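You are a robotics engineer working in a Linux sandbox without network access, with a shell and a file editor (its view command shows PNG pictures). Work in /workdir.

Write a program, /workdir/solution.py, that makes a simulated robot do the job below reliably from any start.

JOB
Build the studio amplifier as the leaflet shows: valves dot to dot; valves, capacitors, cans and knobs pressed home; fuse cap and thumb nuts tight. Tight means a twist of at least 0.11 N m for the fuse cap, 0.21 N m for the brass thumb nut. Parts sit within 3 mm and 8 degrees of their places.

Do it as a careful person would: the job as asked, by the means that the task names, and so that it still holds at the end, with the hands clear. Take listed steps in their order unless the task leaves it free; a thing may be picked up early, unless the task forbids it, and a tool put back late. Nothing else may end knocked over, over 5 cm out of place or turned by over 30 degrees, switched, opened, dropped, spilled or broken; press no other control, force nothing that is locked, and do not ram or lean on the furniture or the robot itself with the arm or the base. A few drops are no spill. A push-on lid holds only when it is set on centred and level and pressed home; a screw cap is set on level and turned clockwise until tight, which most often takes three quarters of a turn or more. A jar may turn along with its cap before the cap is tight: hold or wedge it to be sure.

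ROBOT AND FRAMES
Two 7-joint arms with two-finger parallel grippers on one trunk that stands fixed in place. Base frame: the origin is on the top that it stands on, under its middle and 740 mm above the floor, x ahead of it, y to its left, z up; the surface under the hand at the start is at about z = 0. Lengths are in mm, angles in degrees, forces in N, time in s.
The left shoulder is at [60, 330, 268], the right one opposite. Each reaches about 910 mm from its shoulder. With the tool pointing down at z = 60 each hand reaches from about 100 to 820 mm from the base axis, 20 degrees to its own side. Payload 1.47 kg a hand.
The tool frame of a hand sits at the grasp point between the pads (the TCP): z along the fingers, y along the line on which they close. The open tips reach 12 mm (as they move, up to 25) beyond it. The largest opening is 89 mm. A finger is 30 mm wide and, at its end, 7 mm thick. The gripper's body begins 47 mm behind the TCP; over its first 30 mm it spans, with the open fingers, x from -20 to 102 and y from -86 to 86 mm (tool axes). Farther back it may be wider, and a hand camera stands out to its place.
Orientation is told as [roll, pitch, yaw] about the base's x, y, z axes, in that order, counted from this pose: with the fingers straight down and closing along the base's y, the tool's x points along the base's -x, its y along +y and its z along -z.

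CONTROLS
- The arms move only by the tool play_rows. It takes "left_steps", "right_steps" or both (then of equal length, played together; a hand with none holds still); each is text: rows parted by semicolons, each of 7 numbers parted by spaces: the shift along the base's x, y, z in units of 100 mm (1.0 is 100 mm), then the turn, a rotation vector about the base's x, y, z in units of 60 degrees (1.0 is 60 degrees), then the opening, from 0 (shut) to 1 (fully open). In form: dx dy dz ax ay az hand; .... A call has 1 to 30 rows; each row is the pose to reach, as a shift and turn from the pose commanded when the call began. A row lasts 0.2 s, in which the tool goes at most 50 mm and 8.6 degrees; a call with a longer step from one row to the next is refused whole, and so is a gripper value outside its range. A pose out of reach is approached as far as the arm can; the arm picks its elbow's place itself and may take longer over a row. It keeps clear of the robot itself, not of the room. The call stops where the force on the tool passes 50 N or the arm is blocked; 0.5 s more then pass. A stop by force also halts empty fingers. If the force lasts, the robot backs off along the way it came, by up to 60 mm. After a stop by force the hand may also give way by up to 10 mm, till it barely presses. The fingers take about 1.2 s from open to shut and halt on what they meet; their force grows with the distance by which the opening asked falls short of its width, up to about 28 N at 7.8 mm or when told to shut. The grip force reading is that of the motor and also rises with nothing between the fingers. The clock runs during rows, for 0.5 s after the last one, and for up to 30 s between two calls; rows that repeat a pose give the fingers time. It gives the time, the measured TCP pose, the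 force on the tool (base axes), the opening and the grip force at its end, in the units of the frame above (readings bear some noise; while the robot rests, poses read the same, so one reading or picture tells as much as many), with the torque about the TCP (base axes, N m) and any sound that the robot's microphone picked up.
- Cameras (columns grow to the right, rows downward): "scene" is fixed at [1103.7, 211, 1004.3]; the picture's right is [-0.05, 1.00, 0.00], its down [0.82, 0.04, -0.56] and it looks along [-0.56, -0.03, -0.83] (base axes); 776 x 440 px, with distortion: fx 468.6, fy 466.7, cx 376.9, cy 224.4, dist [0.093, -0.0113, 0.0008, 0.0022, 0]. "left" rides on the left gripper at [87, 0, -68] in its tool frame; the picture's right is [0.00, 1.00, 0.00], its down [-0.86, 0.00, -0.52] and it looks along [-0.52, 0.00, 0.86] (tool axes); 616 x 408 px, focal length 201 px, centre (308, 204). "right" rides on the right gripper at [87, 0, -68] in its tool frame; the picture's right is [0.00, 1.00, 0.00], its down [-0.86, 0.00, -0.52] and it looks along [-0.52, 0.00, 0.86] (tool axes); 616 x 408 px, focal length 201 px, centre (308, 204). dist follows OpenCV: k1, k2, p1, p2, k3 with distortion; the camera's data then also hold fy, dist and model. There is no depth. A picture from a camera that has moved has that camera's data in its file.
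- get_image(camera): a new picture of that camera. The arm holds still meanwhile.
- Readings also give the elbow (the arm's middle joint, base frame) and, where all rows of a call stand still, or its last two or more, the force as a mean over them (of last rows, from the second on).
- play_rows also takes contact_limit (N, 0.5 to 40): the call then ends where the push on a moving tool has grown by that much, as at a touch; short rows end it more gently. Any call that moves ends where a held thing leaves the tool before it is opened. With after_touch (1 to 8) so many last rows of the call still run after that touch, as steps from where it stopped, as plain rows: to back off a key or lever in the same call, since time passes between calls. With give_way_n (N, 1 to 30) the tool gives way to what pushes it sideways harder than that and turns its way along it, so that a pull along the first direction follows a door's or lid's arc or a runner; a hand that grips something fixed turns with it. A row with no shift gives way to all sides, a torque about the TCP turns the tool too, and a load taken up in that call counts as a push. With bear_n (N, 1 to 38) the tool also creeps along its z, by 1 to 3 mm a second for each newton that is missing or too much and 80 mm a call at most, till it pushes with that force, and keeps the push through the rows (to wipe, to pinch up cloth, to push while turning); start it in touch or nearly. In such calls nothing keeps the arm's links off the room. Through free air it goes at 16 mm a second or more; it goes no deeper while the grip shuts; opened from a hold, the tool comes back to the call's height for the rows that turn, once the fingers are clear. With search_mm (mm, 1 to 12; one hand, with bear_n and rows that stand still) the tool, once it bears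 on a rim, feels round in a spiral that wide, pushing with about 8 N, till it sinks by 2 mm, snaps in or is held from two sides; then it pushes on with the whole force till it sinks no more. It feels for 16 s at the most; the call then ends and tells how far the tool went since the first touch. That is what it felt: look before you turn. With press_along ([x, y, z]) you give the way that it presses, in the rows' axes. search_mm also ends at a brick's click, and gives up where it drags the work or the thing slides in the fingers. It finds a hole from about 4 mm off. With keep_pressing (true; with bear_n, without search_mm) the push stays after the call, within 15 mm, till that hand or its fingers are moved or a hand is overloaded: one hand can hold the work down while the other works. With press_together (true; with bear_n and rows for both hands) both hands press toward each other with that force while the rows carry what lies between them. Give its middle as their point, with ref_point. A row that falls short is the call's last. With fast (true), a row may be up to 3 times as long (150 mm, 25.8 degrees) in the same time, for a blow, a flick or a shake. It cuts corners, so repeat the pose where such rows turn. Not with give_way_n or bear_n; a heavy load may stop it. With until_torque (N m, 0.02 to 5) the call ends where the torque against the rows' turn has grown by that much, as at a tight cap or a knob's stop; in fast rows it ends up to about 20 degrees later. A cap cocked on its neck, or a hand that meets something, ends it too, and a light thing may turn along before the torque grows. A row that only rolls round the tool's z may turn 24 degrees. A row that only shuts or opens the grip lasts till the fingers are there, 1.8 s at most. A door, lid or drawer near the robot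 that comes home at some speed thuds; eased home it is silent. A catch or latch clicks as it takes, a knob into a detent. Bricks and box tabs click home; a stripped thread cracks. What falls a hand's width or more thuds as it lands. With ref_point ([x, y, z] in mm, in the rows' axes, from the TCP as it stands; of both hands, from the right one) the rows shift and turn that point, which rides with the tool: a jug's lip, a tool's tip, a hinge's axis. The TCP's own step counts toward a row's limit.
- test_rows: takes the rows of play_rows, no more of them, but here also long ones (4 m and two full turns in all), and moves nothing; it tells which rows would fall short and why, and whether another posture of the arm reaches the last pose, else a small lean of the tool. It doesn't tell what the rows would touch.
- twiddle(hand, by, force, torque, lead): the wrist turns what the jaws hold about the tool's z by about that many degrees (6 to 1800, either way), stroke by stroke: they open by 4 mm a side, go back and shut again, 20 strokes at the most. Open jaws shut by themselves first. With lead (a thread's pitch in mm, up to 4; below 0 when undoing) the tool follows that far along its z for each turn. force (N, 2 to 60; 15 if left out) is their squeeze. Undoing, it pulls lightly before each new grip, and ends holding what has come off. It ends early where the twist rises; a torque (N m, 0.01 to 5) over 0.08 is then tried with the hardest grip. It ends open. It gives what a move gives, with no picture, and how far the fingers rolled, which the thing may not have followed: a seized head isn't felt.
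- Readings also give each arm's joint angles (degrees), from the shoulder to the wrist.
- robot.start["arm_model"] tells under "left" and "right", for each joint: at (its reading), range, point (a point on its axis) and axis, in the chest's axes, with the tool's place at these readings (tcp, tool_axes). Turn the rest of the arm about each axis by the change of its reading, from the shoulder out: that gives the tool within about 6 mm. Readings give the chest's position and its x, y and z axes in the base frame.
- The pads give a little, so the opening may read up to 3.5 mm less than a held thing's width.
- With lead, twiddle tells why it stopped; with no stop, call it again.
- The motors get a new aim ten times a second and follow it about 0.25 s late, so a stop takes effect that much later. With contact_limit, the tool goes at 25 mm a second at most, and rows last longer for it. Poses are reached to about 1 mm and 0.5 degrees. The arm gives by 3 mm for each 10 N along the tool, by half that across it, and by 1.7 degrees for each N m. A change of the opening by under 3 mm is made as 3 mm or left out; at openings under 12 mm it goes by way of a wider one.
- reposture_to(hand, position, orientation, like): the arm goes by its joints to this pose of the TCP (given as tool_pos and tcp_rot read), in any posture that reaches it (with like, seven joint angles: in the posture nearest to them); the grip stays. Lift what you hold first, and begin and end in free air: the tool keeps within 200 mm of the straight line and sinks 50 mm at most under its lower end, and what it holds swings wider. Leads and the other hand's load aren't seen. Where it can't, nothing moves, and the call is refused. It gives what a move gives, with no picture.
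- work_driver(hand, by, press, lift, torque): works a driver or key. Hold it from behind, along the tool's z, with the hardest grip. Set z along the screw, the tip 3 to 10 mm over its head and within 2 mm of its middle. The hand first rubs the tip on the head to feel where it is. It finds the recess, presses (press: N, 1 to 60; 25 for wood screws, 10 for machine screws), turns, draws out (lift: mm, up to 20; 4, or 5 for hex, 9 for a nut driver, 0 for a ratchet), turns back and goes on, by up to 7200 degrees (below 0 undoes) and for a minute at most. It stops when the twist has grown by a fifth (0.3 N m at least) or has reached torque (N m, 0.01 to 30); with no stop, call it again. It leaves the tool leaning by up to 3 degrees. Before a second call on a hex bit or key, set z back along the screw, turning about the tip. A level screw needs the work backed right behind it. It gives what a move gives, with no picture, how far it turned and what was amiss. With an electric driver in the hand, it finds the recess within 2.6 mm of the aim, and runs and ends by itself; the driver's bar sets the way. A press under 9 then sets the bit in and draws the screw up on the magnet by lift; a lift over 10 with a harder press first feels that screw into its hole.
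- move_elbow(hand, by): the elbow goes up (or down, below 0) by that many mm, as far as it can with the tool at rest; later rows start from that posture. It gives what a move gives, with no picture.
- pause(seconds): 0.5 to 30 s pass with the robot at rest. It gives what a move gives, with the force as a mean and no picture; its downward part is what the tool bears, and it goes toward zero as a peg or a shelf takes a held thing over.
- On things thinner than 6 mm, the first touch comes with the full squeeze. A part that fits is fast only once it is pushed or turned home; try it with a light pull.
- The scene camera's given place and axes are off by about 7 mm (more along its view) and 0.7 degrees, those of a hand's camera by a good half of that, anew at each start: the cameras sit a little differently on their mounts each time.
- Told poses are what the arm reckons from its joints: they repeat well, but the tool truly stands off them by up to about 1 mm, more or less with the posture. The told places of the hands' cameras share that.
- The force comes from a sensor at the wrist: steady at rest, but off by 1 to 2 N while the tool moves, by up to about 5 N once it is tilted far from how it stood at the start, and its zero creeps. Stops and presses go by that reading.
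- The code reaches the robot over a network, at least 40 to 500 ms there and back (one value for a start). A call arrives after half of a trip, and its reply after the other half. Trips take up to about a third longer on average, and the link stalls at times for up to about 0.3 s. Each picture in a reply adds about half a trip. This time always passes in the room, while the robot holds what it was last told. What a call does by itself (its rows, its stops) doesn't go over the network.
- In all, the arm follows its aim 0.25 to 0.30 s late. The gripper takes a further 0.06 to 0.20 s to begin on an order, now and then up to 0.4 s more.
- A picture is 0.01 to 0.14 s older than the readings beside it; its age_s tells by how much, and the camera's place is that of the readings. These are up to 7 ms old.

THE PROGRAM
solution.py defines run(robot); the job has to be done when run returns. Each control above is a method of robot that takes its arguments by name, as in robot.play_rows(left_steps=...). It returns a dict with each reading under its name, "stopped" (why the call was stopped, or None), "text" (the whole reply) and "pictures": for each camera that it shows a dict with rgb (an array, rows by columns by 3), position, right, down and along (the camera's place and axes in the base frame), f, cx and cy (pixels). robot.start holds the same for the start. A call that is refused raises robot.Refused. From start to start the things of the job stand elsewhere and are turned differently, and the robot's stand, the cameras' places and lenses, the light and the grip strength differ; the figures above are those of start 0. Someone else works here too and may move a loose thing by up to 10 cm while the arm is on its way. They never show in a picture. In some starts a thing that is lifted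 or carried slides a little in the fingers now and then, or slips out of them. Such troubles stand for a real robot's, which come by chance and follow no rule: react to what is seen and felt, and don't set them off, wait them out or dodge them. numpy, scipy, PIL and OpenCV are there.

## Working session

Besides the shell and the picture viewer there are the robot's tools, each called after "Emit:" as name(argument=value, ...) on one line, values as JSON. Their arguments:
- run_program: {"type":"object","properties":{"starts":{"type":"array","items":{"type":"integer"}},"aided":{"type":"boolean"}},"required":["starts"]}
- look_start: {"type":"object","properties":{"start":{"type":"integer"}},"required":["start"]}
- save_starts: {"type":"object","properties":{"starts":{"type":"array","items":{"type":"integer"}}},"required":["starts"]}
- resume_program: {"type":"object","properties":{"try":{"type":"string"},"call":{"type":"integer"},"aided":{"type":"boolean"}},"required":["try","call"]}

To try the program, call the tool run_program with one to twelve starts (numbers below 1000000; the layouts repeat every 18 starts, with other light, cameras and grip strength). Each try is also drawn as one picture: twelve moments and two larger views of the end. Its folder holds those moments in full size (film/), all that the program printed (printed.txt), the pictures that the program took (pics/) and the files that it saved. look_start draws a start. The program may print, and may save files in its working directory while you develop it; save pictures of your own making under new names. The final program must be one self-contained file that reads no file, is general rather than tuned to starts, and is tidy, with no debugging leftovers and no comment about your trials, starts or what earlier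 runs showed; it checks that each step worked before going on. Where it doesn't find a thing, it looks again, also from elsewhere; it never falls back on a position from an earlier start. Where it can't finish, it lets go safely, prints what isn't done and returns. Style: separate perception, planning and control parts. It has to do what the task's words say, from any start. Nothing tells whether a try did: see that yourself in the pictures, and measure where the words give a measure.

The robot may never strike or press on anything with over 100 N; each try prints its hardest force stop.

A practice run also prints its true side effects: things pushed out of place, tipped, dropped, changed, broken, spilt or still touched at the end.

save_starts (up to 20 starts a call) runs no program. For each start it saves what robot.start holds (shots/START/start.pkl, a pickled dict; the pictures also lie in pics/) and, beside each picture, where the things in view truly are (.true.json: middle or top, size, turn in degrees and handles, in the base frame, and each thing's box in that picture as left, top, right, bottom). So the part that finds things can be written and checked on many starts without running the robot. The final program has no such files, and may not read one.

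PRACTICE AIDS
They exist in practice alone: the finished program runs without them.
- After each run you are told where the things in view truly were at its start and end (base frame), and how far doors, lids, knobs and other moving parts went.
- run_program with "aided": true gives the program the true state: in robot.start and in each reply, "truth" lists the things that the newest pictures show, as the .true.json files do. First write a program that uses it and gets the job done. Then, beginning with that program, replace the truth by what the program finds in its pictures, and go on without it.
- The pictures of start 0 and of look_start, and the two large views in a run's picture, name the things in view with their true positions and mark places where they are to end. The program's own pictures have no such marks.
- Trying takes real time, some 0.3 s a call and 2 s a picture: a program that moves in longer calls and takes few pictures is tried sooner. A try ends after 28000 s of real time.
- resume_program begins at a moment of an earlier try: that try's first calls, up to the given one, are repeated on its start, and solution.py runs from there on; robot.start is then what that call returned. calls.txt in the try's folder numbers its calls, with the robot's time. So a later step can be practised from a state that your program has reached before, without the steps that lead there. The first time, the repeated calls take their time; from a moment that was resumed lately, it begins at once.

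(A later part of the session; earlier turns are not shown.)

```bash
cd /workdir; cat src/35_parts.py src/40_views.py
```

```text
class Curve:
    """A smooth surface of revolution, given by (radius, height) pairs from the bottom up."""

    def __init__(self, *profile, brighter=+1):
        profile = np.array(profile, float)
        self.profile, self.brighter = profile, brighter
        run = np.r_[0, np.cumsum(norm(np.diff(profile, axis=0)))]
        at = np.linspace(0, run[-1], int(run[-1] / 2.5) + 2)
        rings = np.stack([np.interp(at, run, column) for column in profile.T], axis=1)
        slope = unit(np.gradient(rings, axis=0))[:, None, :, None]
        out = spokes(np.arange(0, 360, 10))
        self.points = rings[:, None, :1] * out + rings[:, None, 1:] * Z
        self.normals = slope[:, :, 1] * out - slope[:, :, 0] * Z

    def contour(self, eye):
        """Where the surface turns away from an eye."""
        table = np.dstack([np.sum(self.normals * (eye - self.points), axis=-1), self.points, self.normals])
        found = []
        for a, b in ((table[:-1], table[1:]), (table, np.roll(table, 1, axis=1))):
            crossing = a[..., 0] * b[..., 0] < 0
            a, b = a[crossing], b[crossing]
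            found.append(a + (b - a) * (a[:, :1] / (a[:, :1] - b[:, :1])))
        points, normals = np.split(np.concatenate(found)[:, 1:], 2, axis=1)
        return Edges(points, unit(np.cross(normals, points - eye)), np.stack([normals] * 2, axis=1),
                     self.brighter * normals)


def dome(radius, height, top):
    return [(radius * np.cos(a), height + (top - height) * np.sin(a)) for a in np.linspace(0, 1.45, 8)]


def top_rim(radius, height):
    return Edges.circle((0, 0, height), radius, faces=((0, 1), (1, 0)), spacing=2.5)


def bottom_rim(radius, height, brighter=+1):
    return Edges.circle((0, 0, height), radius, brighter, faces=((0, -1), (1, 0)), spacing=2.5)


def waist(radius, height):
    return Edges.circle((0, 0, height), radius, faces=((1, 0), (1, 0)), spacing=2.5)


def disc(radius, height, brighter=0, x=0):
    return Edges.circle((x, 0, height), radius, brighter, spacing=2.0)


def underside(radius, height, brighter=0):
    return Edges.circle((0, 0, height), radius, brighter, faces=((0, -1), (0, -1)), spacing=1.5)


@dataclass
class Mark:
    """What tells which way round a part is: points that show lighter than some others beside them."""
    light: np.ndarray
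    dark: np.ndarray
    normal: np.ndarray
    least_contrast: float
    band: tuple              # the heights between which the part's outline lies near the mark

    @property
    def face(self):
        return ("foot", "side", "top")[int(self.normal[2]) + 1]


def dot(radius):
    """The white dot on a valve's base."""
    def patch(*sizes):
        flat = np.concatenate([size * spokes(np.arange(0, 360, 30)) for size in sizes])
        return radius * spokes(np.degrees(flat[:, 0] / radius) - 90) + (29.6 + flat[:, 1:2]) * Z

    return Mark(patch(1.2, 2.8), patch(6, 7), -Y, 0.12, (14, 42))


def beside(points, shift):
    return np.vstack([points + shift, points - shift])


POINTER_LINE = np.array([(0, y, 18.45) for y in np.arange(3.5, 8.1, 0.75)])
POINTER = Mark(beside(POINTER_LINE, 1.8 * X), POINTER_LINE, Z, 0.03, (17, 19))
PIN_LINES = beside(np.arange(0, 10)[:, None] * Z, 6 * X)
PINS = Mark(PIN_LINES, np.vstack([beside(PIN_LINES, 3 * X), beside(PIN_LINES, 3 * Y)]), -Z, 0.08, (12, 30))


@dataclass(eq=False)
class Kind:
    """A sort of part. Its frame has its origin at its foot, z along its axis and a valve's dot toward -y."""
    name: str
    solids: list
    curves: list
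    rims: list
    cues: list               # (point, colour): what pictures show there; the first one is searched for
    shows: float             # the least share of its outline that a close picture of it shows
    sunk: float = 0.0        # how deep it stands in a tray's hole
    mark: Mark = None
    vague_cues: list = None  # cues that show however it lies, but tell it only from what has not changed

    @cached_property
    def height(self):
        return max(solid.top for solid in self.solids)

    @cached_property
    def radius(self):
        return max(solid.half[1] for solid in self.solids)

    @property
    def width(self):
        return 2 * self.radius

    def radius_at(self, heights):
        """The radius of its smooth sides, and zero where there are none."""
        return np.max([np.interp(heights, *curve.profile.T[::-1], left=0, right=0) for curve in self.curves], axis=0)

    def marked_on(self, *faces):
        return self.mark is not None and self.mark.face in faces

    @property
    def keyed(self):
        """Whether its socket takes it only the right way round."""
        return self.marked_on("side", "foot")

    @property
    def invertible(self):
        """Whether it can stand on its head, and is then the wrong way up."""
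        return self not in (FUSE, GUARD) and not self.marked_on("side")

    def around(self, point, margin):
        """Points round a point of its axis, this far outside the part."""
        reach = np.max([solid.half for solid in self.solids], axis=0) + margin
        return point + np.maximum(reach, 0) * spokes([0, 90, 180, 270])

    def hull(self, margin):
        rings = [self.around(share * self.height * Z, margin) for share in (0.4, 0.75)]
        return np.vstack([*rings, -margin * Z, (self.height + margin) * Z])

    def outline(self, eye):
        return Edges.join([rim.facing(eye) for rim in self.rims] + [curve.contour(eye) for curve in self.curves])


def stack(*steps):
    """Cylinders on one another, each as (radius, top), from the foot up."""
    return [Solid.cylinder(0, 0, bottom, top, radius)
            for bottom, (radius, top) in zip([0] + [top for _, top in steps], steps)]


def on_axis(*cues):
    return [(height * Z, colour) for height, colour in cues]


KNOB = Kind("knob", stack((13, 18)), [Curve((12.5, 0), (12.5, 15))],
            [bottom_rim(12.6, 0.6), disc(9.2, 17.9, -1), underside(3, 0, +1)],
            on_axis((5, "dim"), (18, "brass")), 0.38, mark=POINTER)
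FUSE = Kind("fuse", stack((5, 38)), [Curve((4.8, 0), (4.8, 37), brighter=0)],
            [top_rim(4.8, 37.6), bottom_rim(4.8, 0.5, 0)],
            on_axis((35, "detail"), (26, "detail"), (17, "detail")), 0.24, sunk=15)
CAP = Kind("fuse cap", stack((12.7, 26)), [Curve((12.4, 0), (12.4, 25))],
           [top_rim(12.4, 25.6), bottom_rim(12.4, 0.5, 0), underside(9, 0, +1)],
           on_axis((13, "red"), (3, "red"), (23, "red")), 0.36)
CAPACITOR = Kind("capacitor", stack((9, 13), (16.5, 85)), [Curve((15.7, 18), (15.7, 84))],
                 [top_rim(15.9, 84), disc(13.2, 85), bottom_rim(16.2, 14.3)],
                 on_axis((48, "blue"), (30, "blue"), (66, "blue"), (13, "dark")), 0.36, sunk=13, mark=PINS)
DRIVER = Kind("driver valve", stack((9, 14), (14.5, 38), (13.5, 80)),
              [Curve((14.1, 15), (14.1, 38)), Curve((13.4, 38), *dome(13.5, 68, 80.4))],
              [bottom_rim(14.2, 15), top_rim(14.4, 38.3), waist(12.8, 41.2), disc(9.8, 69.5), disc(11.8, 75)],
              on_axis((26, "dark"), (48, "dim"), (58, "dim"), (72, "detail")), 0.25, sunk=14, mark=dot(14.0))
CAN = Kind("shield can", stack((21.8, 74)), [Curve((20.7, 0), (20.7, 74), brighter=0)],
           [top_rim(20.9, 74), disc(7.7, 74, +1), bottom_rim(20.8, 0.6, 0), underside(18.8, 0, +1)],
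           [(74 * Z, "dark"), *((74 * Z + 15 * out, "metal") for out in spokes([0, 90, 180, 270]))], 0.31,
           vague_cues=on_axis((37, "metal"), (10, "metal"), (64, "metal")))
OUTPUT = Kind("output valve", stack((9, 14), (16.5, 45), (22.5, 98), (15, 117)),
              [Curve((16.4, 15), (16.4, 39)),
               Curve((15, 39), (16.8, 50), (20.8, 66), (22.6, 79), (20.9, 88), (15.6, 98), *dome(14.3, 104, 118))],
              [bottom_rim(16.4, 15), top_rim(16.3, 39.4), waist(15, 42.5), disc(12, 97.8), disc(12.8, 111.8)],
              on_axis((26, "brown"), (58, "dim"), (76, "dim"), (108, "detail")), 0.23, sunk=14, mark=dot(16.5))
RECTIFIER = Kind("rectifier valve", stack((9, 14), (16.5, 39), (18, 107)),
                 [Curve((16.4, 15), (16.4, 39)), Curve((15.2, 39), (18.1, 47), *dome(18, 91, 108))],
                 [bottom_rim(16.4, 15), top_rim(16.2, 39.5), waist(15.5, 41), disc(12, 90.8), disc(15.5, 101)],
                 on_axis((26, "red"), (58, "dim"), (74, "dim"), (98, "detail")), 0.23, sunk=14, mark=dot(16.5))
GUARD = Kind("valve guard", [Solid.box((-116, -28, 0), (116, 28, 21))], [],
             [Edges.rectangle(116, 28, 21, faces=((0, 1), (1, 0)), spacing=4),
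              *(disc(3.6, 21, x=x) for x, _ in POSTS)],
             [(np.array([x, y, 18.0]), "dim") for x in (0, -110, 110) for y in (0, -20, 20)], 0.4)
NUT = Kind("thumb nut", stack((14.3, 16)), [Curve((14, 7), (14, 15), brighter=0)],
           [top_rim(13.8, 15.5), bottom_rim(13.9, 7, 0), disc(3, 15.9, +1), underside(3, 0, +1), underside(6.5, 0)],
           [(13 * Z, "brass"), *((16 * Z + 9 * out, "brass") for out in spokes([0, 90, 180, 270]))], 0.22)

STOCK = {VALVE_TRAY: [CAPACITOR, DRIVER, OUTPUT] * 2 + [RECTIFIER],
         SMALL_TRAY: [KNOB] * 3 + [FUSE, CAP, GUARD] + [CAN, NUT] * 2}

# ======================================================================================================================
# Perception: pictures and outlines
# ======================================================================================================================

COLOURS = ["blue", "red", "brown", "dark", "dim", "brass", "metal", "wood", "detail", "any"]


@dataclass
class Mount:
    """What has been learned about a camera: how it sits off its told place, and how it shows the white plate."""
    error: np.ndarray = field(default_factory=pose_of)
    white: np.ndarray = field(default_factory=lambda: np.ones(3))


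def tones_of(rgb):
    """Brightness and two colour differences, scaled so that a step looks alike in light and in shade."""
    r, g, b = np.moveaxis(np.log(cv2.GaussianBlur(rgb.astype(np.float32), (0, 0), 0.6) + 40), -1, 0)
    return np.dstack([(r + g + b) / 3, 0.7 * (r - g), 0.45 * (r + g - 2 * b)])


class View:
    """A picture with the camera that took it and whatever of the hand stands in its way."""

    def __init__(self, picture, mount, blind=()):
        self.rgb, self.focal = picture["rgb"], picture["f"]
        self.centre = np.array([picture["cx"], picture["cy"]]) - 0.5
        if "dist" in picture:
            given = np.array([[self.focal, 0, self.centre[0]], [0, picture["fy"], self.centre[1]], [0, 0, 1]])
            wanted = np.array([[self.focal, 0, self.centre[0]], [0, self.focal, self.centre[1]], [0, 0, 1]])
            self.rgb = cv2.undistort(self.rgb, given, np.array(picture["dist"], float), None, wanted)
        axes = Rotation.from_matrix(np.array([picture["right"], picture["down"], picture["along"]]).T).as_matrix()
        self.told, self.mount, self.blind = pose_of(picture["position"], axes), mount, list(blind)
        self.changes = np.ones(self.rgb.shape[:2], np.float16)

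    @property
    def pose(self):
        return self.told @ self.mount.error

    @property
    def eye(self):
        return self.pose[:3, 3]

    def project(self, points):
        """Pixels of the points; those behind the camera land outside the picture."""
        local = unplace(self.pose, points)
        return np.where(local[..., 2:] > 10, local[..., :2] / np.maximum(local[..., 2:], 10) * self.focal + self.centre, -99)

    def contains(self, pixels, border=2):
        height, width = self.rgb.shape[:2]
        return ((pixels >= border) & (pixels < np.array([width, height]) - 1 - border)).all(axis=-1)

    def sees(self, points, solids=()):
        unhidden = free_range([*self.blind, *solids], self.eye, points) > norm(points - self.eye) - 1.5
        return self.contains(self.project(points)) & unhidden

    def rays(self, coarse):
        """The lines of sight of a coarser picture, in the camera's frame."""
        height, width = self.rgb.shape[:2]
        pixels = np.stack(np.meshgrid(np.arange(0, width + coarse, coarse), np.arange(0, height + coarse, coarse)), axis=-1)
        return np.dstack([(pixels - self.centre) / self.focal, np.ones(pixels.shape[:2])])

    def depths(self, solids, coarse):
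        """The depth at which the solids begin, for a coarser picture."""
        rays = self.rays(coarse)
        depths = free_range([*self.blind, *solids], self.eye, place(self.pose, rays)) / norm(rays)
        return np.minimum(depths, 5000).astype(np.float32)

    def read(self, image, pixels):
        """An image of the picture's size, read between its pixels."""
        flat = np.asarray(pixels, np.float32).reshape(-1, 2)
        rows = np.resize(flat, (len(flat) // 1024 + 1, 1024, 2))
        values = cv2.remap(image, rows, None, cv2.INTER_LINEAR, borderMode=cv2.BORDER_REPLICATE)
        return values.reshape(-1, *image.shape[2:])[:len(flat)].reshape(pixels.shape[:-1] + image.shape[2:])

    def at(self, image, points):
        return self.read(image, self.project(points))

    @cached_property
    def tones(self):
        return tones_of(self.rgb)

    def compare(self, earlier, masked):
        """Notes how plainly (0 to 1) each pixel differs from all that an earlier view from the same place showed about
        there; where that view showed one of the masked solids, anything counts as a change."""
        rays = self.rays(1)[:-1, :-1] @ self.pose[:3, :3].T
        ground = self.eye + rays * (TRAY_TOP - self.eye[2]) / np.minimum(rays[..., 2:], -0.01)
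        new, old = self.tones, earlier.at(tones_of(earlier.rgb), ground)
        excess = [np.maximum(a - cv2.dilate(b, None), cv2.erode(b, None) - a) for a, b in ((new, old), (old, new))]
        mask = np.isfinite(free_range(masked, self.eye, ground[1::2, 1::2])).repeat(2, axis=0).repeat(2, axis=1)
        self.changes[:] = np.maximum(ramp(norm(np.max(excess, axis=0, initial=0)), 0.04, 0.13), mask)

    @cached_property
    def colours(self):
        """For each kind of surface, how much (0 to 255) every pixel looks like it, as far as it counts as changed."""
        r, g, b = np.moveaxis(cv2.GaussianBlur((self.rgb / self.mount.white).astype(np.float32), (0, 0), 0.7) + 0.02, -1, 0)
        light, redness, blueness = np.maximum(r, np.maximum(g, b)), np.log(r / g), np.log(b / g)
        contrast = norm(self.tones - cv2.medianBlur(self.tones, 5)) + norm(self.tones - cv2.blur(self.tones, (9, 9)))
        maps = {"blue": ramp(blueness - redness, 0.25, 0.5),
                "red": ramp(redness, 0.45, 0.7) * ramp(blueness, -0.45, -0.25),
                "brown": ramp(redness, 0.22, 0.38) * ramp(blueness, -0.15, -0.3) * ramp(light, 0.6, 0.45),
                "dark": ramp(light, 0.45, 0.16) * ramp(abs(redness), 0.55, 0.35),
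                "dim": ramp(light, 0.6, 0.38),
                "brass": np.maximum(ramp(blueness, -0.45, -0.65) * ramp(light, 0.28, 0.4), ramp(g, 1.05, 1.15)),
                "metal": ramp(blueness, -0.2, -0.1) * ramp(light, 0.35, 0.5),
                "wood": ramp(redness, 0.06, 0.13) * ramp(abs(blueness + 0.33), 0.25, 0.17) * ramp(light, 0.42, 0.55),
                "detail": ramp(cv2.blur(contrast, (3, 3)), 0.03, 0.1),
                "any": np.ones_like(light)}
        return (255 * np.dstack([maps[name] * self.changes for name in COLOURS])).astype(np.uint8)


class EdgeProbe:
    """Short scans across a body's expected edges in several views, and how they move when the body or camera does."""
    STEP = 0.5

    def __init__(self, edges_for, pose, views, solids, reach):
        self.offsets = np.arange(-reach, reach + 0.01, self.STEP)
        scans = [self.scan(edges_for(unplace(pose, view.eye)), pose, view, solids) for view in views]
        self.strength, self.body, self.camera = (np.concatenate(column) for column in zip(*scans))
        self.view_index = np.concatenate([np.full(len(scan[0]), i) for i, scan in enumerate(scans)])

    def scan(self, edges, pose, view, solids):
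        points = place(pose, edges.points)
        seen = np.flatnonzero(view.sees(points, solids))
        seen = seen[np.unique(view.project(points[seen]) // 2 @ (1, 1000), return_index=True)[1]]
        points, camera = points[seen], view.pose
        across = unit(np.cross(edges.tangents[seen] @ pose[:3, :3].T, points - view.eye))
        polarity = np.sign(np.sum(across * (edges.brighter[seen] @ pose[:3, :3].T), axis=1))
        local, local_across = unplace(camera, points), across @ camera[:3, :3]
        gain = (view.focal / local[:, 2] / norm(local_across[:, :2]))[:, None]
        steps = np.r_[self.offsets[:2] - 2 * self.STEP, self.offsets, self.offsets[-2:] + 2 * self.STEP]
        normal = unit(local_across[:, None, :2])
        pixels = view.project(points)[:, None] + steps[:, None] * normal
        one, other = (view.read(view.tones, pixels + side * normal[..., ::-1] * (1, -1)) for side in (-0.8, 0.8))
        rise = (one[:, 4:] + other[:, 4:] - one[:, :-4] - other[:, :-4]) / 2
        strength = np.maximum(norm(rise) - 0.8 * norm(one - other)[:, 2:-2], 0)
        strength *= ramp(rise[..., 0] * polarity[:, None], -0.03, 0)
        return (strength, gain * np.hstack([across, np.cross(points - pose[:3, 3], across)]),
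                -gain * np.hstack([local_across, np.cross(local, local_across)]))

    @cached_property
    def peaks(self):
        """Offsets and weights (0 to 1) of the edges that each scan crosses."""
        before, here, after = self.strength[:, :-2], self.strength[:, 1:-1], self.strength[:, 2:]
        is_peak = (here > before) & (here >= after)
        shift = 0.5 * (before - after) / np.minimum(before - 2 * here + after, -1e-6)
        weight = is_peak * here ** 2 / (here ** 2 + 0.09 ** 2)
        order = np.argsort(-weight, axis=1)[:, :5]
        offsets = self.offsets[1:-1] + self.STEP * np.clip(shift, -1, 1)
        return np.take_along_axis(offsets, order, 1), np.take_along_axis(weight, order, 1)

    def match(self, moved, width):
        """Where each scan finds its edge near the expected offset, and how well (0 to 1)."""
        offsets, weight = self.peaks
        weight = weight * np.exp(-0.5 * ((offsets - moved[:, None]) / width) ** 2)
        return np.sum(weight * offsets, axis=1) / (weight.sum(axis=1) + 1e-9), weight.max(axis=1)

    def search(self, motion):
        """The step whose motion brings most scans onto an edge, found by narrowing rounds of trials."""
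        offsets, weight = self.peaks
        table = (weight[:, None] * np.exp(-0.5 * ((offsets[:, None] - self.offsets[:, None]) / 1.2) ** 2)).max(axis=2)
        chance, size = np.random.default_rng(0), motion.shape[1]
        best = np.zeros((1, size))
        for spread, count in ((1.2, 100 * size), (0.45, 8 * size), (0.2, 8 * size)):
            trials = np.vstack([best, (best + spread * chance.normal(size=(count, *best.shape))).reshape(-1, size)])
            column = np.rint((trials @ motion.T - self.offsets[0]) / self.STEP).astype(int)
            hits = table[np.arange(len(table)), np.clip(column, 0, table.shape[1] - 1)]
            best = trials[np.argsort(0.004 * np.sum(trials ** 2, axis=1) - hits.mean(axis=1))[:6]]
        return best[0]


def freedom(shifts=(), turns=(), pivot=(0, 0, 0)):
    """The ways in which a fit may move a body, each as large as the doubt about it: shifts (mm), and turns (degrees)
    about a pivot that is given from the body's origin."""
    turns = [np.r_[np.cross(pivot, v), v] for v in np.radians(turns)]
    return np.array([np.r_[v, 0, 0, 0] for v in shifts] + turns).reshape(-1, 6).T


def nudged(pose, twist):
    return pose_of(pose[:3, 3] + twist[:3], Rotation.from_rotvec(twist[3:]).as_matrix() @ pose[:3, :3])


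@dataclass
class Fit:
    pose: np.ndarray
    support: float           # the share of the expected edges that the pictures show
    count: int               # how many points on them could be seen


def fit_outline(edges_for, pose, views, solids, body_freedom, reaches=(8, 4, 3), mount_freedom=freedom()):
    """Moves a body (and, if allowed, the mount of the views' camera) until its edges lie on those of the pictures."""
    split = body_freedom.shape[1]
    total = np.zeros(split + mount_freedom.shape[1])
    quality = np.zeros(0)
    for reach in reaches:
        probe = EdgeProbe(edges_for, pose, views, solids, reach)
        motion = np.hstack([probe.body @ body_freedom, probe.camera @ mount_freedom])
        if len(motion) < 8:
            return Fit(pose, 0.0, len(motion))
        step = probe.search(motion) if reach > 4 else np.zeros_like(total)
        for width in np.geomspace(min(reach / 3, 1.6), 0.7, 8):
            found, quality = probe.match(motion @ step, width)
            weighted = motion.T * quality / (2 * width ** 2)
            step = np.linalg.solve(weighted @ motion + np.eye(len(step)), weighted @ found - total)
        total += step
        pose = nudged(pose, body_freedom @ step[:split])
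        if len(step) > split:
            views[0].mount.error = views[0].mount.error @ nudged(pose_of(), mount_freedom @ step[split:])
    return Fit(pose, float(quality.mean()), len(quality))


# ======================================================================================================================
# Perception: the chassis and the trays
# ======================================================================================================================

def spot_chassis(views):
    """A rough pose of the chassis from the pattern of its rings, or None."""
    cell, (x0, x1, y0, y1) = 2.5, (-100, 1000, -650, 750)
    plane = np.stack(np.meshgrid(np.arange(x0, x1, cell), np.arange(y0, y1, cell), [PLATE], indexing="ij"), -1)[:, :, 0]
    radius = np.hypot(*np.mgrid[-11:12, -11:12]) * cell
    ring = cv2.GaussianBlur(1 - ((radius > RING_RADII[0]) & (radius < RING_RADII[1])).astype(np.float32), (0, 0), 0.8)
    best_score, best_pose = 0.33, None
    for view in views:
        pixels = view.project(plane)
        flat = view.read(view.rgb.min(axis=2).astype(np.float32), pixels)
        flat[:, ::2] += 4                               # keeps blank regions from matching anything
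        likeness = np.pad(cv2.matchTemplate(flat, ring, cv2.TM_CCOEFF_NORMED), 11) * view.contains(pixels)
        likeness = ndimage.maximum_filter(np.maximum(likeness, 0), 3)
        peaks = np.argwhere((likeness > 0.3) & (likeness == ndimage.maximum_filter(likeness, 9)))
        peaks = peaks[np.argsort(-likeness[tuple(peaks.T)])[:400]]
        rings = np.array([(x, y, 0) for x, y in OPEN_RINGS + DRIVER_SOCKETS], float)
        for yaw, anchor in product(range(0, 360, 2), rings[2:5]):
            cells = peaks[:, None] + np.rint(((rings - anchor) @ turn(Z, yaw).T)[:, :2] / cell).astype(int)
            scores = likeness[tuple(np.moveaxis(np.clip(cells, 0, np.array(likeness.shape) - 1), -1, 0))].mean(axis=1)
            if len(scores) and scores.max() > best_score:
                middle = plane[tuple(peaks[scores.argmax()])] * (1, 1, 0) - turn(Z, yaw) @ anchor
                best_score, best_pose = scores.max(), pose_of(middle, turn(Z, yaw))
    return best_pose


def fit_fixture(fixture, views, solids, doubt, calibrate=False):
    """Fits a fixture by its edges; with views from all round, also the mount of their camera."""
    body = freedom([doubt * X, doubt * Y], [doubt / 3 * Z])
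    mount = freedom(3 * np.eye(3), 0.5 * np.eye(3)) if calibrate else freedom()
    reaches = (14, 8, 4, 3) if doubt > 5 else (6, 3)
    return fit_outline(fixture.edges.facing, fixture.pose, views, [*solids, *fixture.solids], body, reaches, mount)


def white_of(chassis, views):
    """The colour that a camera gives to white, judged by the cream of the bare plate."""
    spots = place(chassis.pose, [(x, y, PLATE) for x in range(-40, 130, 10) for y in (-38, 34)])
    colours = np.concatenate([view.at(view.rgb, spots[view.sees(spots, chassis.solids)]) for view in views])
    return np.median(colours, axis=0) / (1.05, 1.0, 0.9)


def spot_trays(views, solids):
    """For each of the two wooden trays that shows, its likeliest pose and the likeliest one crosswise to that."""
    cell = 5.0
    plane = np.stack(np.meshgrid(np.arange(-100, 1100, cell), np.arange(-650, 800, cell), [TRAY_TOP], indexing="ij"), -1)[:, :, 0]
    votes, seen = np.zeros(plane.shape[:2]), np.full(plane.shape[:2], 1e-12)
    for view in views:
        weight = view.sees(plane, solids) / norm(plane - view.eye) ** 2
        wood, grey = np.moveaxis(view.at(view.colours, plane)[..., [COLOURS.index("wood"), COLOURS.index("metal")]] / 255, -1, 0)
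        votes, seen = votes + weight * (wood - grey), seen + weight
    wood = np.clip(2 * votes / seen, -1, 1).astype(np.float32)
    around = np.stack([*np.mgrid[-45:46, -45:46] * cell, np.zeros((91, 91))], axis=-1)
    found = []
    for fixture, yaw in product((VALVE_TRAY, SMALL_TRAY), range(0, 180, 3)):
        beyond = (np.abs(around @ turn(Z, yaw)) - fixture.shapes[0].half)[..., :2].max(axis=-1)
        inner, outer = (beyond < 0) & (beyond > -20), (beyond > 0) & (beyond < 20)
        pattern = inner / inner.sum() + 0.5 * (beyond < 0) / (beyond < 0).sum() - 1.5 * outer / outer.sum()
        scores = cv2.filter2D(wood, -1, pattern.astype(np.float32), borderType=cv2.BORDER_CONSTANT) / 3
        best = np.unravel_index(scores.argmax(), scores.shape)
        found.append((scores[best], fixture, pose_of(plane[best] * (1, 1, 0), turn(Z, yaw))))
    guesses = {}
    for score, fixture, pose in sorted(found, key=lambda entry: -entry[0]):
        near = [other for other, poses in guesses.items() if norm(poses[0][:3, 3] - pose[:3, 3]) < 200]
        if score > 0.3 and not near and fixture not in guesses:
            guesses[fixture] = [pose]
        elif near == [fixture] and all(abs(pose[:3, 0] @ other[:3, 0]) < 0.5 for other in guesses[fixture]):
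            guesses[fixture].append(pose)
    return guesses


def fit_tray(fixture, guesses, views, solids):
    """The tray where its rim and holes show best, starting from each guess and from half a turn further."""
    fits = [fit_fixture(fixture.at(spun(pose, yaw)), views, solids, 8) for pose in guesses for yaw in (0, 180)]
    return fixture.at(max(fits, key=lambda fit: fit.support).pose)
```

```bash
cd /workdir; cat src/50_finding.py
```

```text
# ======================================================================================================================
# Perception: loose parts
# ======================================================================================================================

@dataclass(eq=False)
class Part:
    kind: Kind
    pose: np.ndarray
    score: float = 1.0
    examined: bool = False   # whether it has been looked at closely from all round
    oriented: bool = False   # whether it is known which way round it is
    failed: tuple = ()       # the grasps to which the hands found no way

    @property
    def axis(self):
        return self.pose[:3, 2]

    @property
    def middle(self):
        return place(self.pose, self.kind.height / 2 * Z)

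    @property
    def upright(self):
        return angle_between(self.axis, Z) < 6

    @property
    def doubtful(self):
        return not self.examined and (self.score < 0.22 or not self.upright)

    def doubt(self):
        """Takes note that it may not be as it was seen."""
        self.examined, self.score = False, 0.0

    @property
    def solids(self):
        return [solid.placed(self.pose) for solid in self.kind.solids]

    @property
    def span(self):
        """Its size between the pads, for a part that is given in a tool's frame."""
        return self.kind.height if abs(self.axis[1]) > 0.7 else self.kind.width

    def tried(self, side, grips):
        """Which of these grips are like one that has failed with this arm."""
        alike = np.zeros(len(grips), bool)
        for grasp in self.failed:
            alike |= (grasp.side == side) & (angle_between(grips[:, :3, 1:3].transpose(0, 2, 1), grasp.grip[:3, 1:3].T).max(axis=1) < 40)
        return alike

    def rested(self, level):
        """The part as it would come to stand or lie on a surface at this height."""
        standing = abs(self.axis[2]) > 0.7
        axis = np.sign(self.axis[2]) * Z if standing else unit(self.axis * (1, 1, 0))
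        middle = np.r_[self.middle[:2], level + (self.kind.height / 2 if standing else self.kind.radius)]
        return replace(self, pose=pose_of(middle - self.kind.height / 2 * axis, least_turn(self.axis, axis) @ self.pose[:3, :3]))

    def overlaps(self, solids):
        """Whether it would have to lie inside these solids."""
        kind = self.kind
        radius = min(kind.radius, (kind.height - kind.sunk) / 2, 14)
        core = np.linspace(kind.sunk + radius, kind.height - radius, 6)[:, None] * Z
        return clearance(solids, place(self.pose, core)).min() < radius - 5


class ColourVolume:
    """For every cell of a block of space, how far the views that see it agree on each colour."""
    CELL = 4.0

    def __init__(self, views, solids, centre, half_span):
        self.origin = np.r_[centre[:2] - half_span, -7.0]
        self.shape = np.r_[2 * np.broadcast_to(half_span, 2) // self.CELL, 42].astype(int)
        self.compared = any(view.changes.min() < 1 for view in views)
        depths = [ndimage.minimum_filter(view.depths(solids, 4), 2) for view in views]
        self.agreement = np.zeros((self.shape.prod(), len(COLOURS)), np.uint8)
        for first in range(0, len(self.agreement), 50000):
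            slab = np.arange(first, min(first + 50000, len(self.agreement)))
            self.agreement[slab] = self.poll(self.cells(slab).astype(np.float32), views, depths)

    def cells(self, indices):
        return self.origin + self.CELL * np.stack(np.unravel_index(indices, self.shape), axis=-1)

    @staticmethod
    def poll(cells, views, depths):
        votes, total = np.zeros((len(cells), len(COLOURS)), np.float32), np.full(len(cells), 0.6, np.float32)
        for view, depth in zip(views, depths):
            pose = view.pose.astype(np.float32)
            local = (cells - pose[:3, 3]) @ pose[:3, :3]
            pixels = local[:, :2] * (view.focal / np.maximum(local[:, 2:], 1)) + view.centre.astype(np.float32)
            seen = np.flatnonzero(view.contains(pixels) & (local[:, 2] > 60))
            seen = seen[view.read(depth, pixels[seen] / 4) > local[seen, 2] - 3]
            aslant = ramp(norm(cells[seen, :2] - pose[:2, 3]) / pose[2, 3], -0.1, 0.45)
            weight = aslant * np.minimum(1.1, 1.4 * view.focal / local[seen, 2]) ** 2
            votes[seen] += view.read(view.colours, pixels[seen]) * weight[:, None]
            total[seen] += weight
        return np.rint(votes / total[:, None])

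    def read(self, points, colour):
        cells = np.clip(np.rint((points - self.origin) / self.CELL).astype(int), 0, self.shape - 1)
        return self.agreement[np.ravel_multi_index(np.moveaxis(cells, -1, 0), self.shape), COLOURS.index(colour)] / 255

    def cues(self, kind):
        return self.compared and kind.vague_cues or kind.cues

    def likeness(self, kind, feet, axes):
        """How well a kind's colours show, and how well its shape matches what has changed, for parts at these places."""
        def at(points, colour):
            return self.read(feet[..., None, :] + points @ axes.T, colour).mean(axis=-1)

        cues, floor = self.cues(kind), 0.4 if self.compared else 0.1
        shown = np.exp(np.mean([np.log(at(point[None], colour) + floor) for point, colour in cues], axis=0)) - floor
        shape = (at(kind.hull(-5), "any") - 0.6 * at(kind.hull(8), "any")) / 0.4 if self.compared else 1
        return np.maximum(shown - 0.4 * at(kind.around(cues[0][0], 7), cues[0][1]), 0) * np.maximum(shape, 0)

    def guesses(self, kind, ways, count, ground):
        """The likeliest distinct poses of a kind that rests in one of these ways."""
        point, colour = self.cues(kind)[0]
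        columns = self.agreement[:, COLOURS.index(colour)].reshape(-1, self.shape[2]).max(axis=1)
        plan = self.cells(np.flatnonzero(columns > 0.15 * 255) * self.shape[2]) * (1, 1, 0)
        level, found = ground(plan), []
        for axes, height in ways:
            cues = plan + (level + height + (axes @ point)[2])[:, None] * Z
            feet = cues[(level + height >= 0) & (self.read(cues, colour) > 0.15)] - axes @ point
            scores = self.likeness(kind, feet, axes)
            best = np.argsort(-scores)[:3000 // len(ways) + 30]
            found += [Part(kind, pose_of(feet[i], axes), scores[i]) for i in best if scores[i] > 0.12]
        found.sort(key=lambda part: -part.score)
        ends = np.array([[part.pose[:3, 3], place(part.pose, self.cues(kind)[-1][0])] for part in found])
        chosen, free = [], np.ones(len(found), bool)
        while free.any() and len(chosen) < count:
            best = int(np.argmax(free))
            chosen.append(found[best])
            free &= norm(ends - ends[best]).max(axis=1) > min(16, 1.5 * kind.radius)
        return chosen


def resting_ways(kind):
    """The axes and the height of the foot, in groups: a part stands (perhaps in a hole), stands on its head, lies,
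    lies propped up, or leans."""
    def tilted(tilts, rises, step):
        return [(turn(Z, yaw) @ turn(Y, tilt), rise + kind.radius * np.sin(slant) - kind.height * min(np.cos(slant), 0))
                for tilt, slant in zip(tilts, np.radians(tilts)) for rise in rises for yaw in range(0, 360, step)]

    if kind is GUARD:
        return [[(turn(Z, yaw), 0) for yaw in range(0, 180, 4)]]
    groups = [[(np.eye(3), -sunk) for sunk in {0, kind.sunk}], tilted([90], [0], 10), tilted([73, 90, 107], [4, 16], 15)]
    if kind.height > 75:
        groups.append([(turn(Z, yaw) @ turn(Y, tilt), height)
                       for yaw in range(0, 360, 12) for tilt in (22, 34, 48, 66) for height in (3, 10)])
    if kind.invertible:
        groups.append(tilted([180], [0], 360))
    return groups


def plausibility(axis):
    """Parts mostly stand or lie, and seldom lean."""
    return 1.0 if axis[2] > 0.9999 else 0.9 if abs(axis[2]) < 0.15 else 0.8


def fit_resting(part, views, solids, doubt):
    """Fits a part's outline to the views, moving it only as it can move while it rests as it does."""
    kind, pose = part.kind, part.pose
    if abs(part.axis[2]) > 0.9999:
        ways = freedom([doubt * X, doubt * Y], [doubt / 2 * Z] if kind is GUARD else [])
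    elif abs(part.axis[2]) < 0.15:
        across = np.cross(Z, part.axis)
        ways = freedom([2 * doubt * part.axis, doubt * across, 0.7 * Z], [1.5 * doubt * Z, 1.5 * across],
                       part.middle - pose[:3, 3])
    else:
        ways = freedom(doubt * np.eye(3), 1.5 * doubt * pose[:3, :2].T, part.middle - pose[:3, 3])
    return fit_outline(kind.outline, pose, views, solids, ways, (8, 4, 3) if doubt > 2 else (5, 3))


def fit_part(part, views, solids, doubt, rivals=()):
    """The part, or that one of its rivals, whose outline fits the views best, scored by how much of it shows."""
    fits = [fit_resting(guess, views, solids, doubt) for guess in (part, *rivals)]
    fit = max(fits, key=lambda fit: (fit.support - part.kind.shows) * fit.count)
    return Part(part.kind, fit.pose, fit.support * fit.count / (fit.count + 10))


def fit_held(part, tool, pivot, view, solids):
    """A part in the fingers where it fits a view best, and whether it has slid between the pads or swung about them.
    A barrel-shaped bulb may also rock from pad to pad."""
    (x, y, z), pivot = tool[:3, :3].T, pivot - part.pose[:3, 3]
    fits = []
    for slid, reaches in ((1, (5, 3)), (6, (18, 8, 4, 3))):
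        rock = 1.2 * slid if part.kind is OUTPUT else 0.4
        ways = freedom([slid * x, 0.4 * y, slid * z], [1.4 * slid * y, rock * x, 0.4 * z], pivot)
        fits.append(fit_outline(part.kind.outline, part.pose, [view], solids, ways, reaches))
    slid = fits[1].support > 1.2 * fits[0].support
    return Part(part.kind, fits[slid].pose, fits[slid].support), slid


def variants(part):
    """Poses that are easily mistaken for that of a part."""
    kind = part.kind
    pivot = place(part.pose, kind.cues[0][0]) if kind.height > 75 else part.middle
    if abs(part.axis[2]) > 0.9999 or kind is FUSE:
        poses = [swung(part.pose, turn(part.pose[:3, 0], 180), part.middle)] * kind.invertible
    elif abs(part.axis[2]) < 0.4:
        poses = [swung(part.pose, turn(np.cross(Z, part.axis), angle), pivot) for angle in (0, 180)]
        poses = [shifted(pose, share * kind.height * part.axis) for pose in poses for share in (-0.25, -0.06, 0.06, 0.25)]
    else:
        poses = [swung(part.pose, turn(axis, 10), pivot) for axis in spokes(np.arange(0, 360, 60))]
    return [Part(kind, pose) for pose in poses]


def find_parts(wanted, views, solids, centre, half_span, ground):
    """The parts that show within a square of the bench, as many of each kind as are wanted at the most."""
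    volume = ColourVolume(views, solids, centre, half_span)

    def judge(guess):
        near = sorted(views, key=lambda view: norm(view.eye - guess.middle) + 1e4 * ~view.sees(guess.middle, solids))
        part = fit_part(guess, near[:5], solids, 3)
        if 0.97 < abs(part.axis[2]) < 0.9999:
            return Part(part.kind, part.pose, 0.0)
        likeness = volume.likeness(part.kind, part.pose[:3, 3], part.pose[:3, :3])
        part.score *= np.sqrt(likeness) * plausibility(part.axis) * (not part.overlaps(solids))
        return part

    candidates = []
    for kind in dict.fromkeys(wanted):
        for rank, ways in enumerate(resting_ways(kind)):
            count = (60 if kind is FUSE or volume.compared else 3 * wanted.count(kind) + 3) // (2 if rank else 1)
            parts = sorted(map(judge, volume.guesses(kind, ways, count, ground)), key=lambda part: -part.score)
            if rank:
                parts += [judge(guess) for part in parts[:2] if part.score > 0.08 for guess in variants(part)]
            candidates += parts
    found, wanted = [], list(wanted)
    for part in sorted(candidates, key=lambda part: -part.score):
        if part.kind in wanted and part.score > 0.1 and not part.overlaps([s for other in found for s in other.solids]):
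            wanted.remove(part.kind)
            found.append(part)
    return found


# ======================================================================================================================
# Perception: which way round a part is
# ======================================================================================================================

def mark_contrast(part, view, solids):
    """For each turn of the part about its axis, how plainly a view shows its mark there, and what that counts for."""
    mark = part.kind.mark

    def near_mark(eye):
        edges = part.kind.outline(eye)
        return edges.where((edges.points[:, 2] > mark.band[0]) & (edges.points[:, 2] < mark.band[1]))

    pose = fit_outline(near_mark, part.pose, [view], solids, freedom(1.5 * part.pose[:3, :2].T), (4, 3)).pose
    turns = Rotation.from_euler("z", np.arange(360)[:, None], degrees=True).as_matrix().transpose(0, 2, 1)
    light, dark = place(pose, mark.light @ turns), place(pose, mark.dark @ turns)
    sight = view.eye - light.mean(axis=1)
    squareness = np.sum(unit(sight) * (mark.normal @ turns @ pose[:3, :3].T), axis=1)
    weight = ramp(squareness, 0.12, 0.6) * np.minimum(1, 170 / norm(sight)) ** 2 * view.sees(light.mean(axis=1), solids)
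    return view.at(view.tones, light)[..., 0].mean(axis=1) - view.at(view.tones, dark)[..., 0].mean(axis=1), weight


def read_mark(part, views, solids, within=180):
    """By how much the part's frame has to turn about its axis to lie on its mark, or None if no mark shows."""
    contrasts, weights = zip(*(mark_contrast(part, view, solids) for view in views))
    plainness = np.sum(np.multiply(contrasts, weights), axis=0) / (np.sum(weights, axis=0) + 0.15)
    best = int(np.argmax(plainness * (np.abs(wrap(np.arange(360))) <= within)))
    if plainness[best] < part.kind.mark.least_contrast:
        return None
    hump = best + np.arange(-15, 16)
    return wrap(np.average(hump, weights=np.maximum(plainness[hump % 360] - 0.6 * plainness[best], 0)))
```

```bash
cd /workdir; cat src/75_scout.py
```

```text
# ======================================================================================================================
# Control: looking
# ======================================================================================================================

TALLEST_LOOSE = 140.0


class Scout:
    """Takes the hands' cameras to where there is something to see, and keeps the bench up to date."""

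    def __init__(self, arms, bench):
        self.arms, self.bench = arms, bench
        self.album = []          # the views of the survey, each with its hand and that hand's pose
        self.first_places = []   # the room that the parts took up then

    def look_round(self, hand, centre, distance, spread=0 * X):
        """Views of a place from all round."""
        away, views = bearing(centre - SHOULDERS[hand.side]), []
        for heading, aside, further in (40, 0, 0), (110, 1, 40), (180, 0, -20), (250, -1, 40), (320, 0, 0):
            view = self.arms.look(hand, overviews(centre + aside * spread, away + heading, distance + further), TALLEST_LOOSE)
            if view:
                views.append(view)
                if len(self.bench.trays) < len(STOCK):
                    self.album.append((copy(view), hand, hand.pose))
        return views

    def look_again(self):
        """The views of the survey, taken anew."""
        views = []
        for earlier, hand, pose in self.album:
            view = self.arms.look(self.arms.use(hand.side), [pose], TALLEST_LOOSE)
            if view:
                view.compare(earlier, self.first_places)
                views.append(view)
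        return views

    def survey(self, pictures):
        """Finds the chassis, the trays and the parts, and learns how the hands' cameras sit."""
        bench, scene = self.bench, View(pictures["scene"], Mount())
        guess = spot_chassis([scene, *(hand.view(pictures[side]) for side, hand in self.arms.hands.items())])
        sides = ["right", "left"]
        for side in sides * 2:
            hand = self.arms.use(side)
            views = self.locate_chassis(hand, guess, calibrate=True)
            guess = bench.chassis.pose
            hand.mount.white, scene.mount.white = white_of(bench.chassis, views), white_of(bench.chassis, [scene])
            for model, poses in spot_trays([*views, scene], bench.solids()).items():
                if model not in bench.trays and nearest_side(poses[0][:3, 3]) == side:
                    self.survey_tray(hand, model, poses, views)
            if len(bench.trays) == len(STOCK) and side == sides[-1]:
                return
        raise Setback("the trays are not to be seen")

    def locate_chassis(self, hand, guess, calibrate=False):
        """Finds the chassis near a guess, or else anywhere ahead; returns the views that show it."""
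        for ahead in ((450, 0), (450, 250), (450, -250), (650, 0)):
            pose = pose_of((*ahead, 0)) if guess is None else guess
            views = self.look_round(hand, place(pose, PLATE * Z), 300, 50 * pose[:3, 0])
            if guess is not None and len(views) > 2:
                error = hand.mount.error
                fit = fit_fixture(CHASSIS.at(guess), views, [], 10, calibrate)
                if fit.support > 0.45:
                    self.bench.chassis = self.bench.chassis or CHASSIS.at(fit.pose)
                    self.bench.chassis.pose = fit.pose
                    return views
                hand.mount.error = error
            guess = spot_chassis(views)
        raise Setback("the chassis is not to be seen")

    def survey_tray(self, hand, model, guesses, views):
        bench = self.bench
        views = views + self.look_round(hand, place(guesses[0], TRAY_TOP * Z), 330)
        bench.trays[model] = fit_tray(model, guesses, views, bench.solids())

        def beside_chassis(points):
            level = bench.ground(points)
            return np.where(level < PLATE, level, -100)

        for part in find_parts(STOCK[model], views, bench.solids(), bench.trays[model].pose[:3, 3], 300, beside_chassis):
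            part.oriented = part.kind is CAPACITOR and part.upright and 0 < part.pose[2, 3] < TRAY_TOP - 5
            bench.add(part)
            self.first_places += part.solids

    def take_stock(self, near=()):
        """Makes sure of the doubtful parts, and looks for the missing ones: wherever the bench has changed since the
        survey, then at the given places, then further out."""
        bench = self.bench
        for part in [part for part in bench.loose if part.doubtful]:
            self.examine(part)
        if bench.missing:
            self.search(self.look_again(), bench.chassis.pose[:3, 3], 600)
        middles = [bench.tray_of(kind).pose[:3, 3] for kind in bench.missing[:1]] + [bench.chassis.pose[:3, 3]]
        for centre in [*near, *middles, *(middle + 220 * out for middle in middles for out in spokes([0, 90, 180, 270]))]:
            if bench.missing:
                self.search(self.look_round(self.arms.use(nearest_side(centre)), np.r_[centre[:2], TRAY_TOP], 300), centre, 220)

    def search(self, views, centre, half_span):
        """Takes a closer look at whatever may be a missing part in these views."""
        bench = self.bench
        for part in find_parts(3 * bench.missing, views, bench.solids(), centre, half_span, bench.ground) if views else []:
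            if part.kind in bench.missing:
                bench.add(part)
                self.examine(part)

    def examine(self, part):
        """Looks at a loose part closely from three sides, and strikes it off if it is not there."""
        kind, solids = part.kind, self.bench.solids(without=part)
        point = place(part.pose, (30 if kind.marked_on("side") and part.upright else kind.height / 2) * Z)
        views = []
        for side in sorted(SHOULDERS, key=lambda side: side != nearest_side(self.bench.tray_of(kind).pose[:3, 3])):
            if len(views) < 2 and 200 < norm((SHOULDERS[side] - point)[:2]) < 950:
                hand, away = self.arms.use(side), bearing(point - SHOULDERS[side])
                shots = (self.arms.look(hand, close_ups(point, away + heading, solids), TALLEST_LOOSE) for heading in (-115, 0, 115))
                views += [view for view in shots if view]
        seen = fit_part(part, views, solids, 3, variants(part)) if views else part
        if seen.score < kind.shows:
            self.bench.loose.remove(part)
            return False
        part.pose, part.score, part.examined = seen.pose, seen.score, True
        if views and part.upright and kind.marked_on("side", "top"):
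            angle = read_mark(part, views, solids)
            part.pose, part.oriented = spun(part.pose, angle or 0), angle is not None
        return True

    def confirm(self, part, view):
        """Brings a loose part up to date from a view; False if the view does not show it there."""
        kind, solids = part.kind, self.bench.solids(without=part)
        seen = fit_part(part, [view], solids, 2.5 if part.upright else 1)
        if seen.score < kind.shows * (0.6 if part.examined else 1):
            return False
        if part.upright and kind.marked_on("side", "top"):
            angle = read_mark(seen, [view], solids, 40 if kind.keyed and part.oriented else 180)
            if angle is not None and (abs(angle) > 14 or not part.oriented):
                seen.pose, part.oriented = spun(seen.pose, angle), True
        part.pose = seen.pose
        return True

    def check_load(self, hand, view):
        """Brings the held part up to date from a view of its own hand."""
        load, solids = hand.load, self.bench.solids()
        pads = place(hand.pose, (fingertip(hand.opening) - 8) * Z)
        seen, slid = fit_held(Part(load.kind, hand.pose @ hand.taken), hand.pose, pads, view, solids)
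        if seen.score < 0.6 * load.kind.shows:
            return False
        load.pose = inverse(hand.pose) @ seen.pose
        if slid:
            hand.taken = load.pose
        if load.kind.marked_on("side", "top") and seen.upright:
            angle = read_mark(seen, [view], solids, 25 if load.oriented else 180)
            if angle is not None and (abs(angle) > 7 or not load.oriented):
                hand.reorient(angle)
            elif angle is not None and load.kind.keyed:
                load.pose = spun(load.pose, angle / 2)
        return True

    def read_pointer(self, hand, knob):
        """By how much a knob between a hand's open fingers is turned from the pose given for it."""
        view, solids = hand.view(), self.bench.solids()
        return read_mark(fit_part(knob, [view], solids, 2), [view], solids, 60) or 0

    def line_up(self, hand, spot, doubt, sidestep=0):
        """Sees the held part and the fixture that is to take it, stepping aside to look past a large part.
        False if the fixture does not show where it was."""
        tool, fixture, views = hand.pose, spot.fixture, [hand.view()]
        self.check_load(hand, views[0])
        if spot.flat:
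            return True
        views[0].blind += hand.held.solids
        if sidestep:
            views += filter(None, [self.arms.look(hand, [shifted(tool, way * sidestep * tool[:3, 1])]) for way in (1, -1)])
            self.arms.go(hand, tool)
        fit = fit_fixture(fixture, views, self.bench.solids(), doubt)
        found = fit.support > 0.35 and fit.count > 60
        if found:
            fixture.pose = fit.pose
        return found

    def read_key(self, hand):
        """Shows the held part to the other hand's camera, side after side, till it is known which way round it is."""
        arms, other = self.arms, self.arms.other(hand)
        for roll in (0, 100, -100):
            tool = first_free(hand.linkage, showing_poses(hand.side, roll), hand.opening, arms.obstacles(hand), load=hand.cargo)
            if tool is not None:
                arms.go(hand, tool)
                view = arms.look(other, facing_poses(hand.held))
                arms.park(other)
                angle = read_mark(hand.held, [view], []) if view else None
                if angle is not None:
                    return hand.reorient(angle)
```

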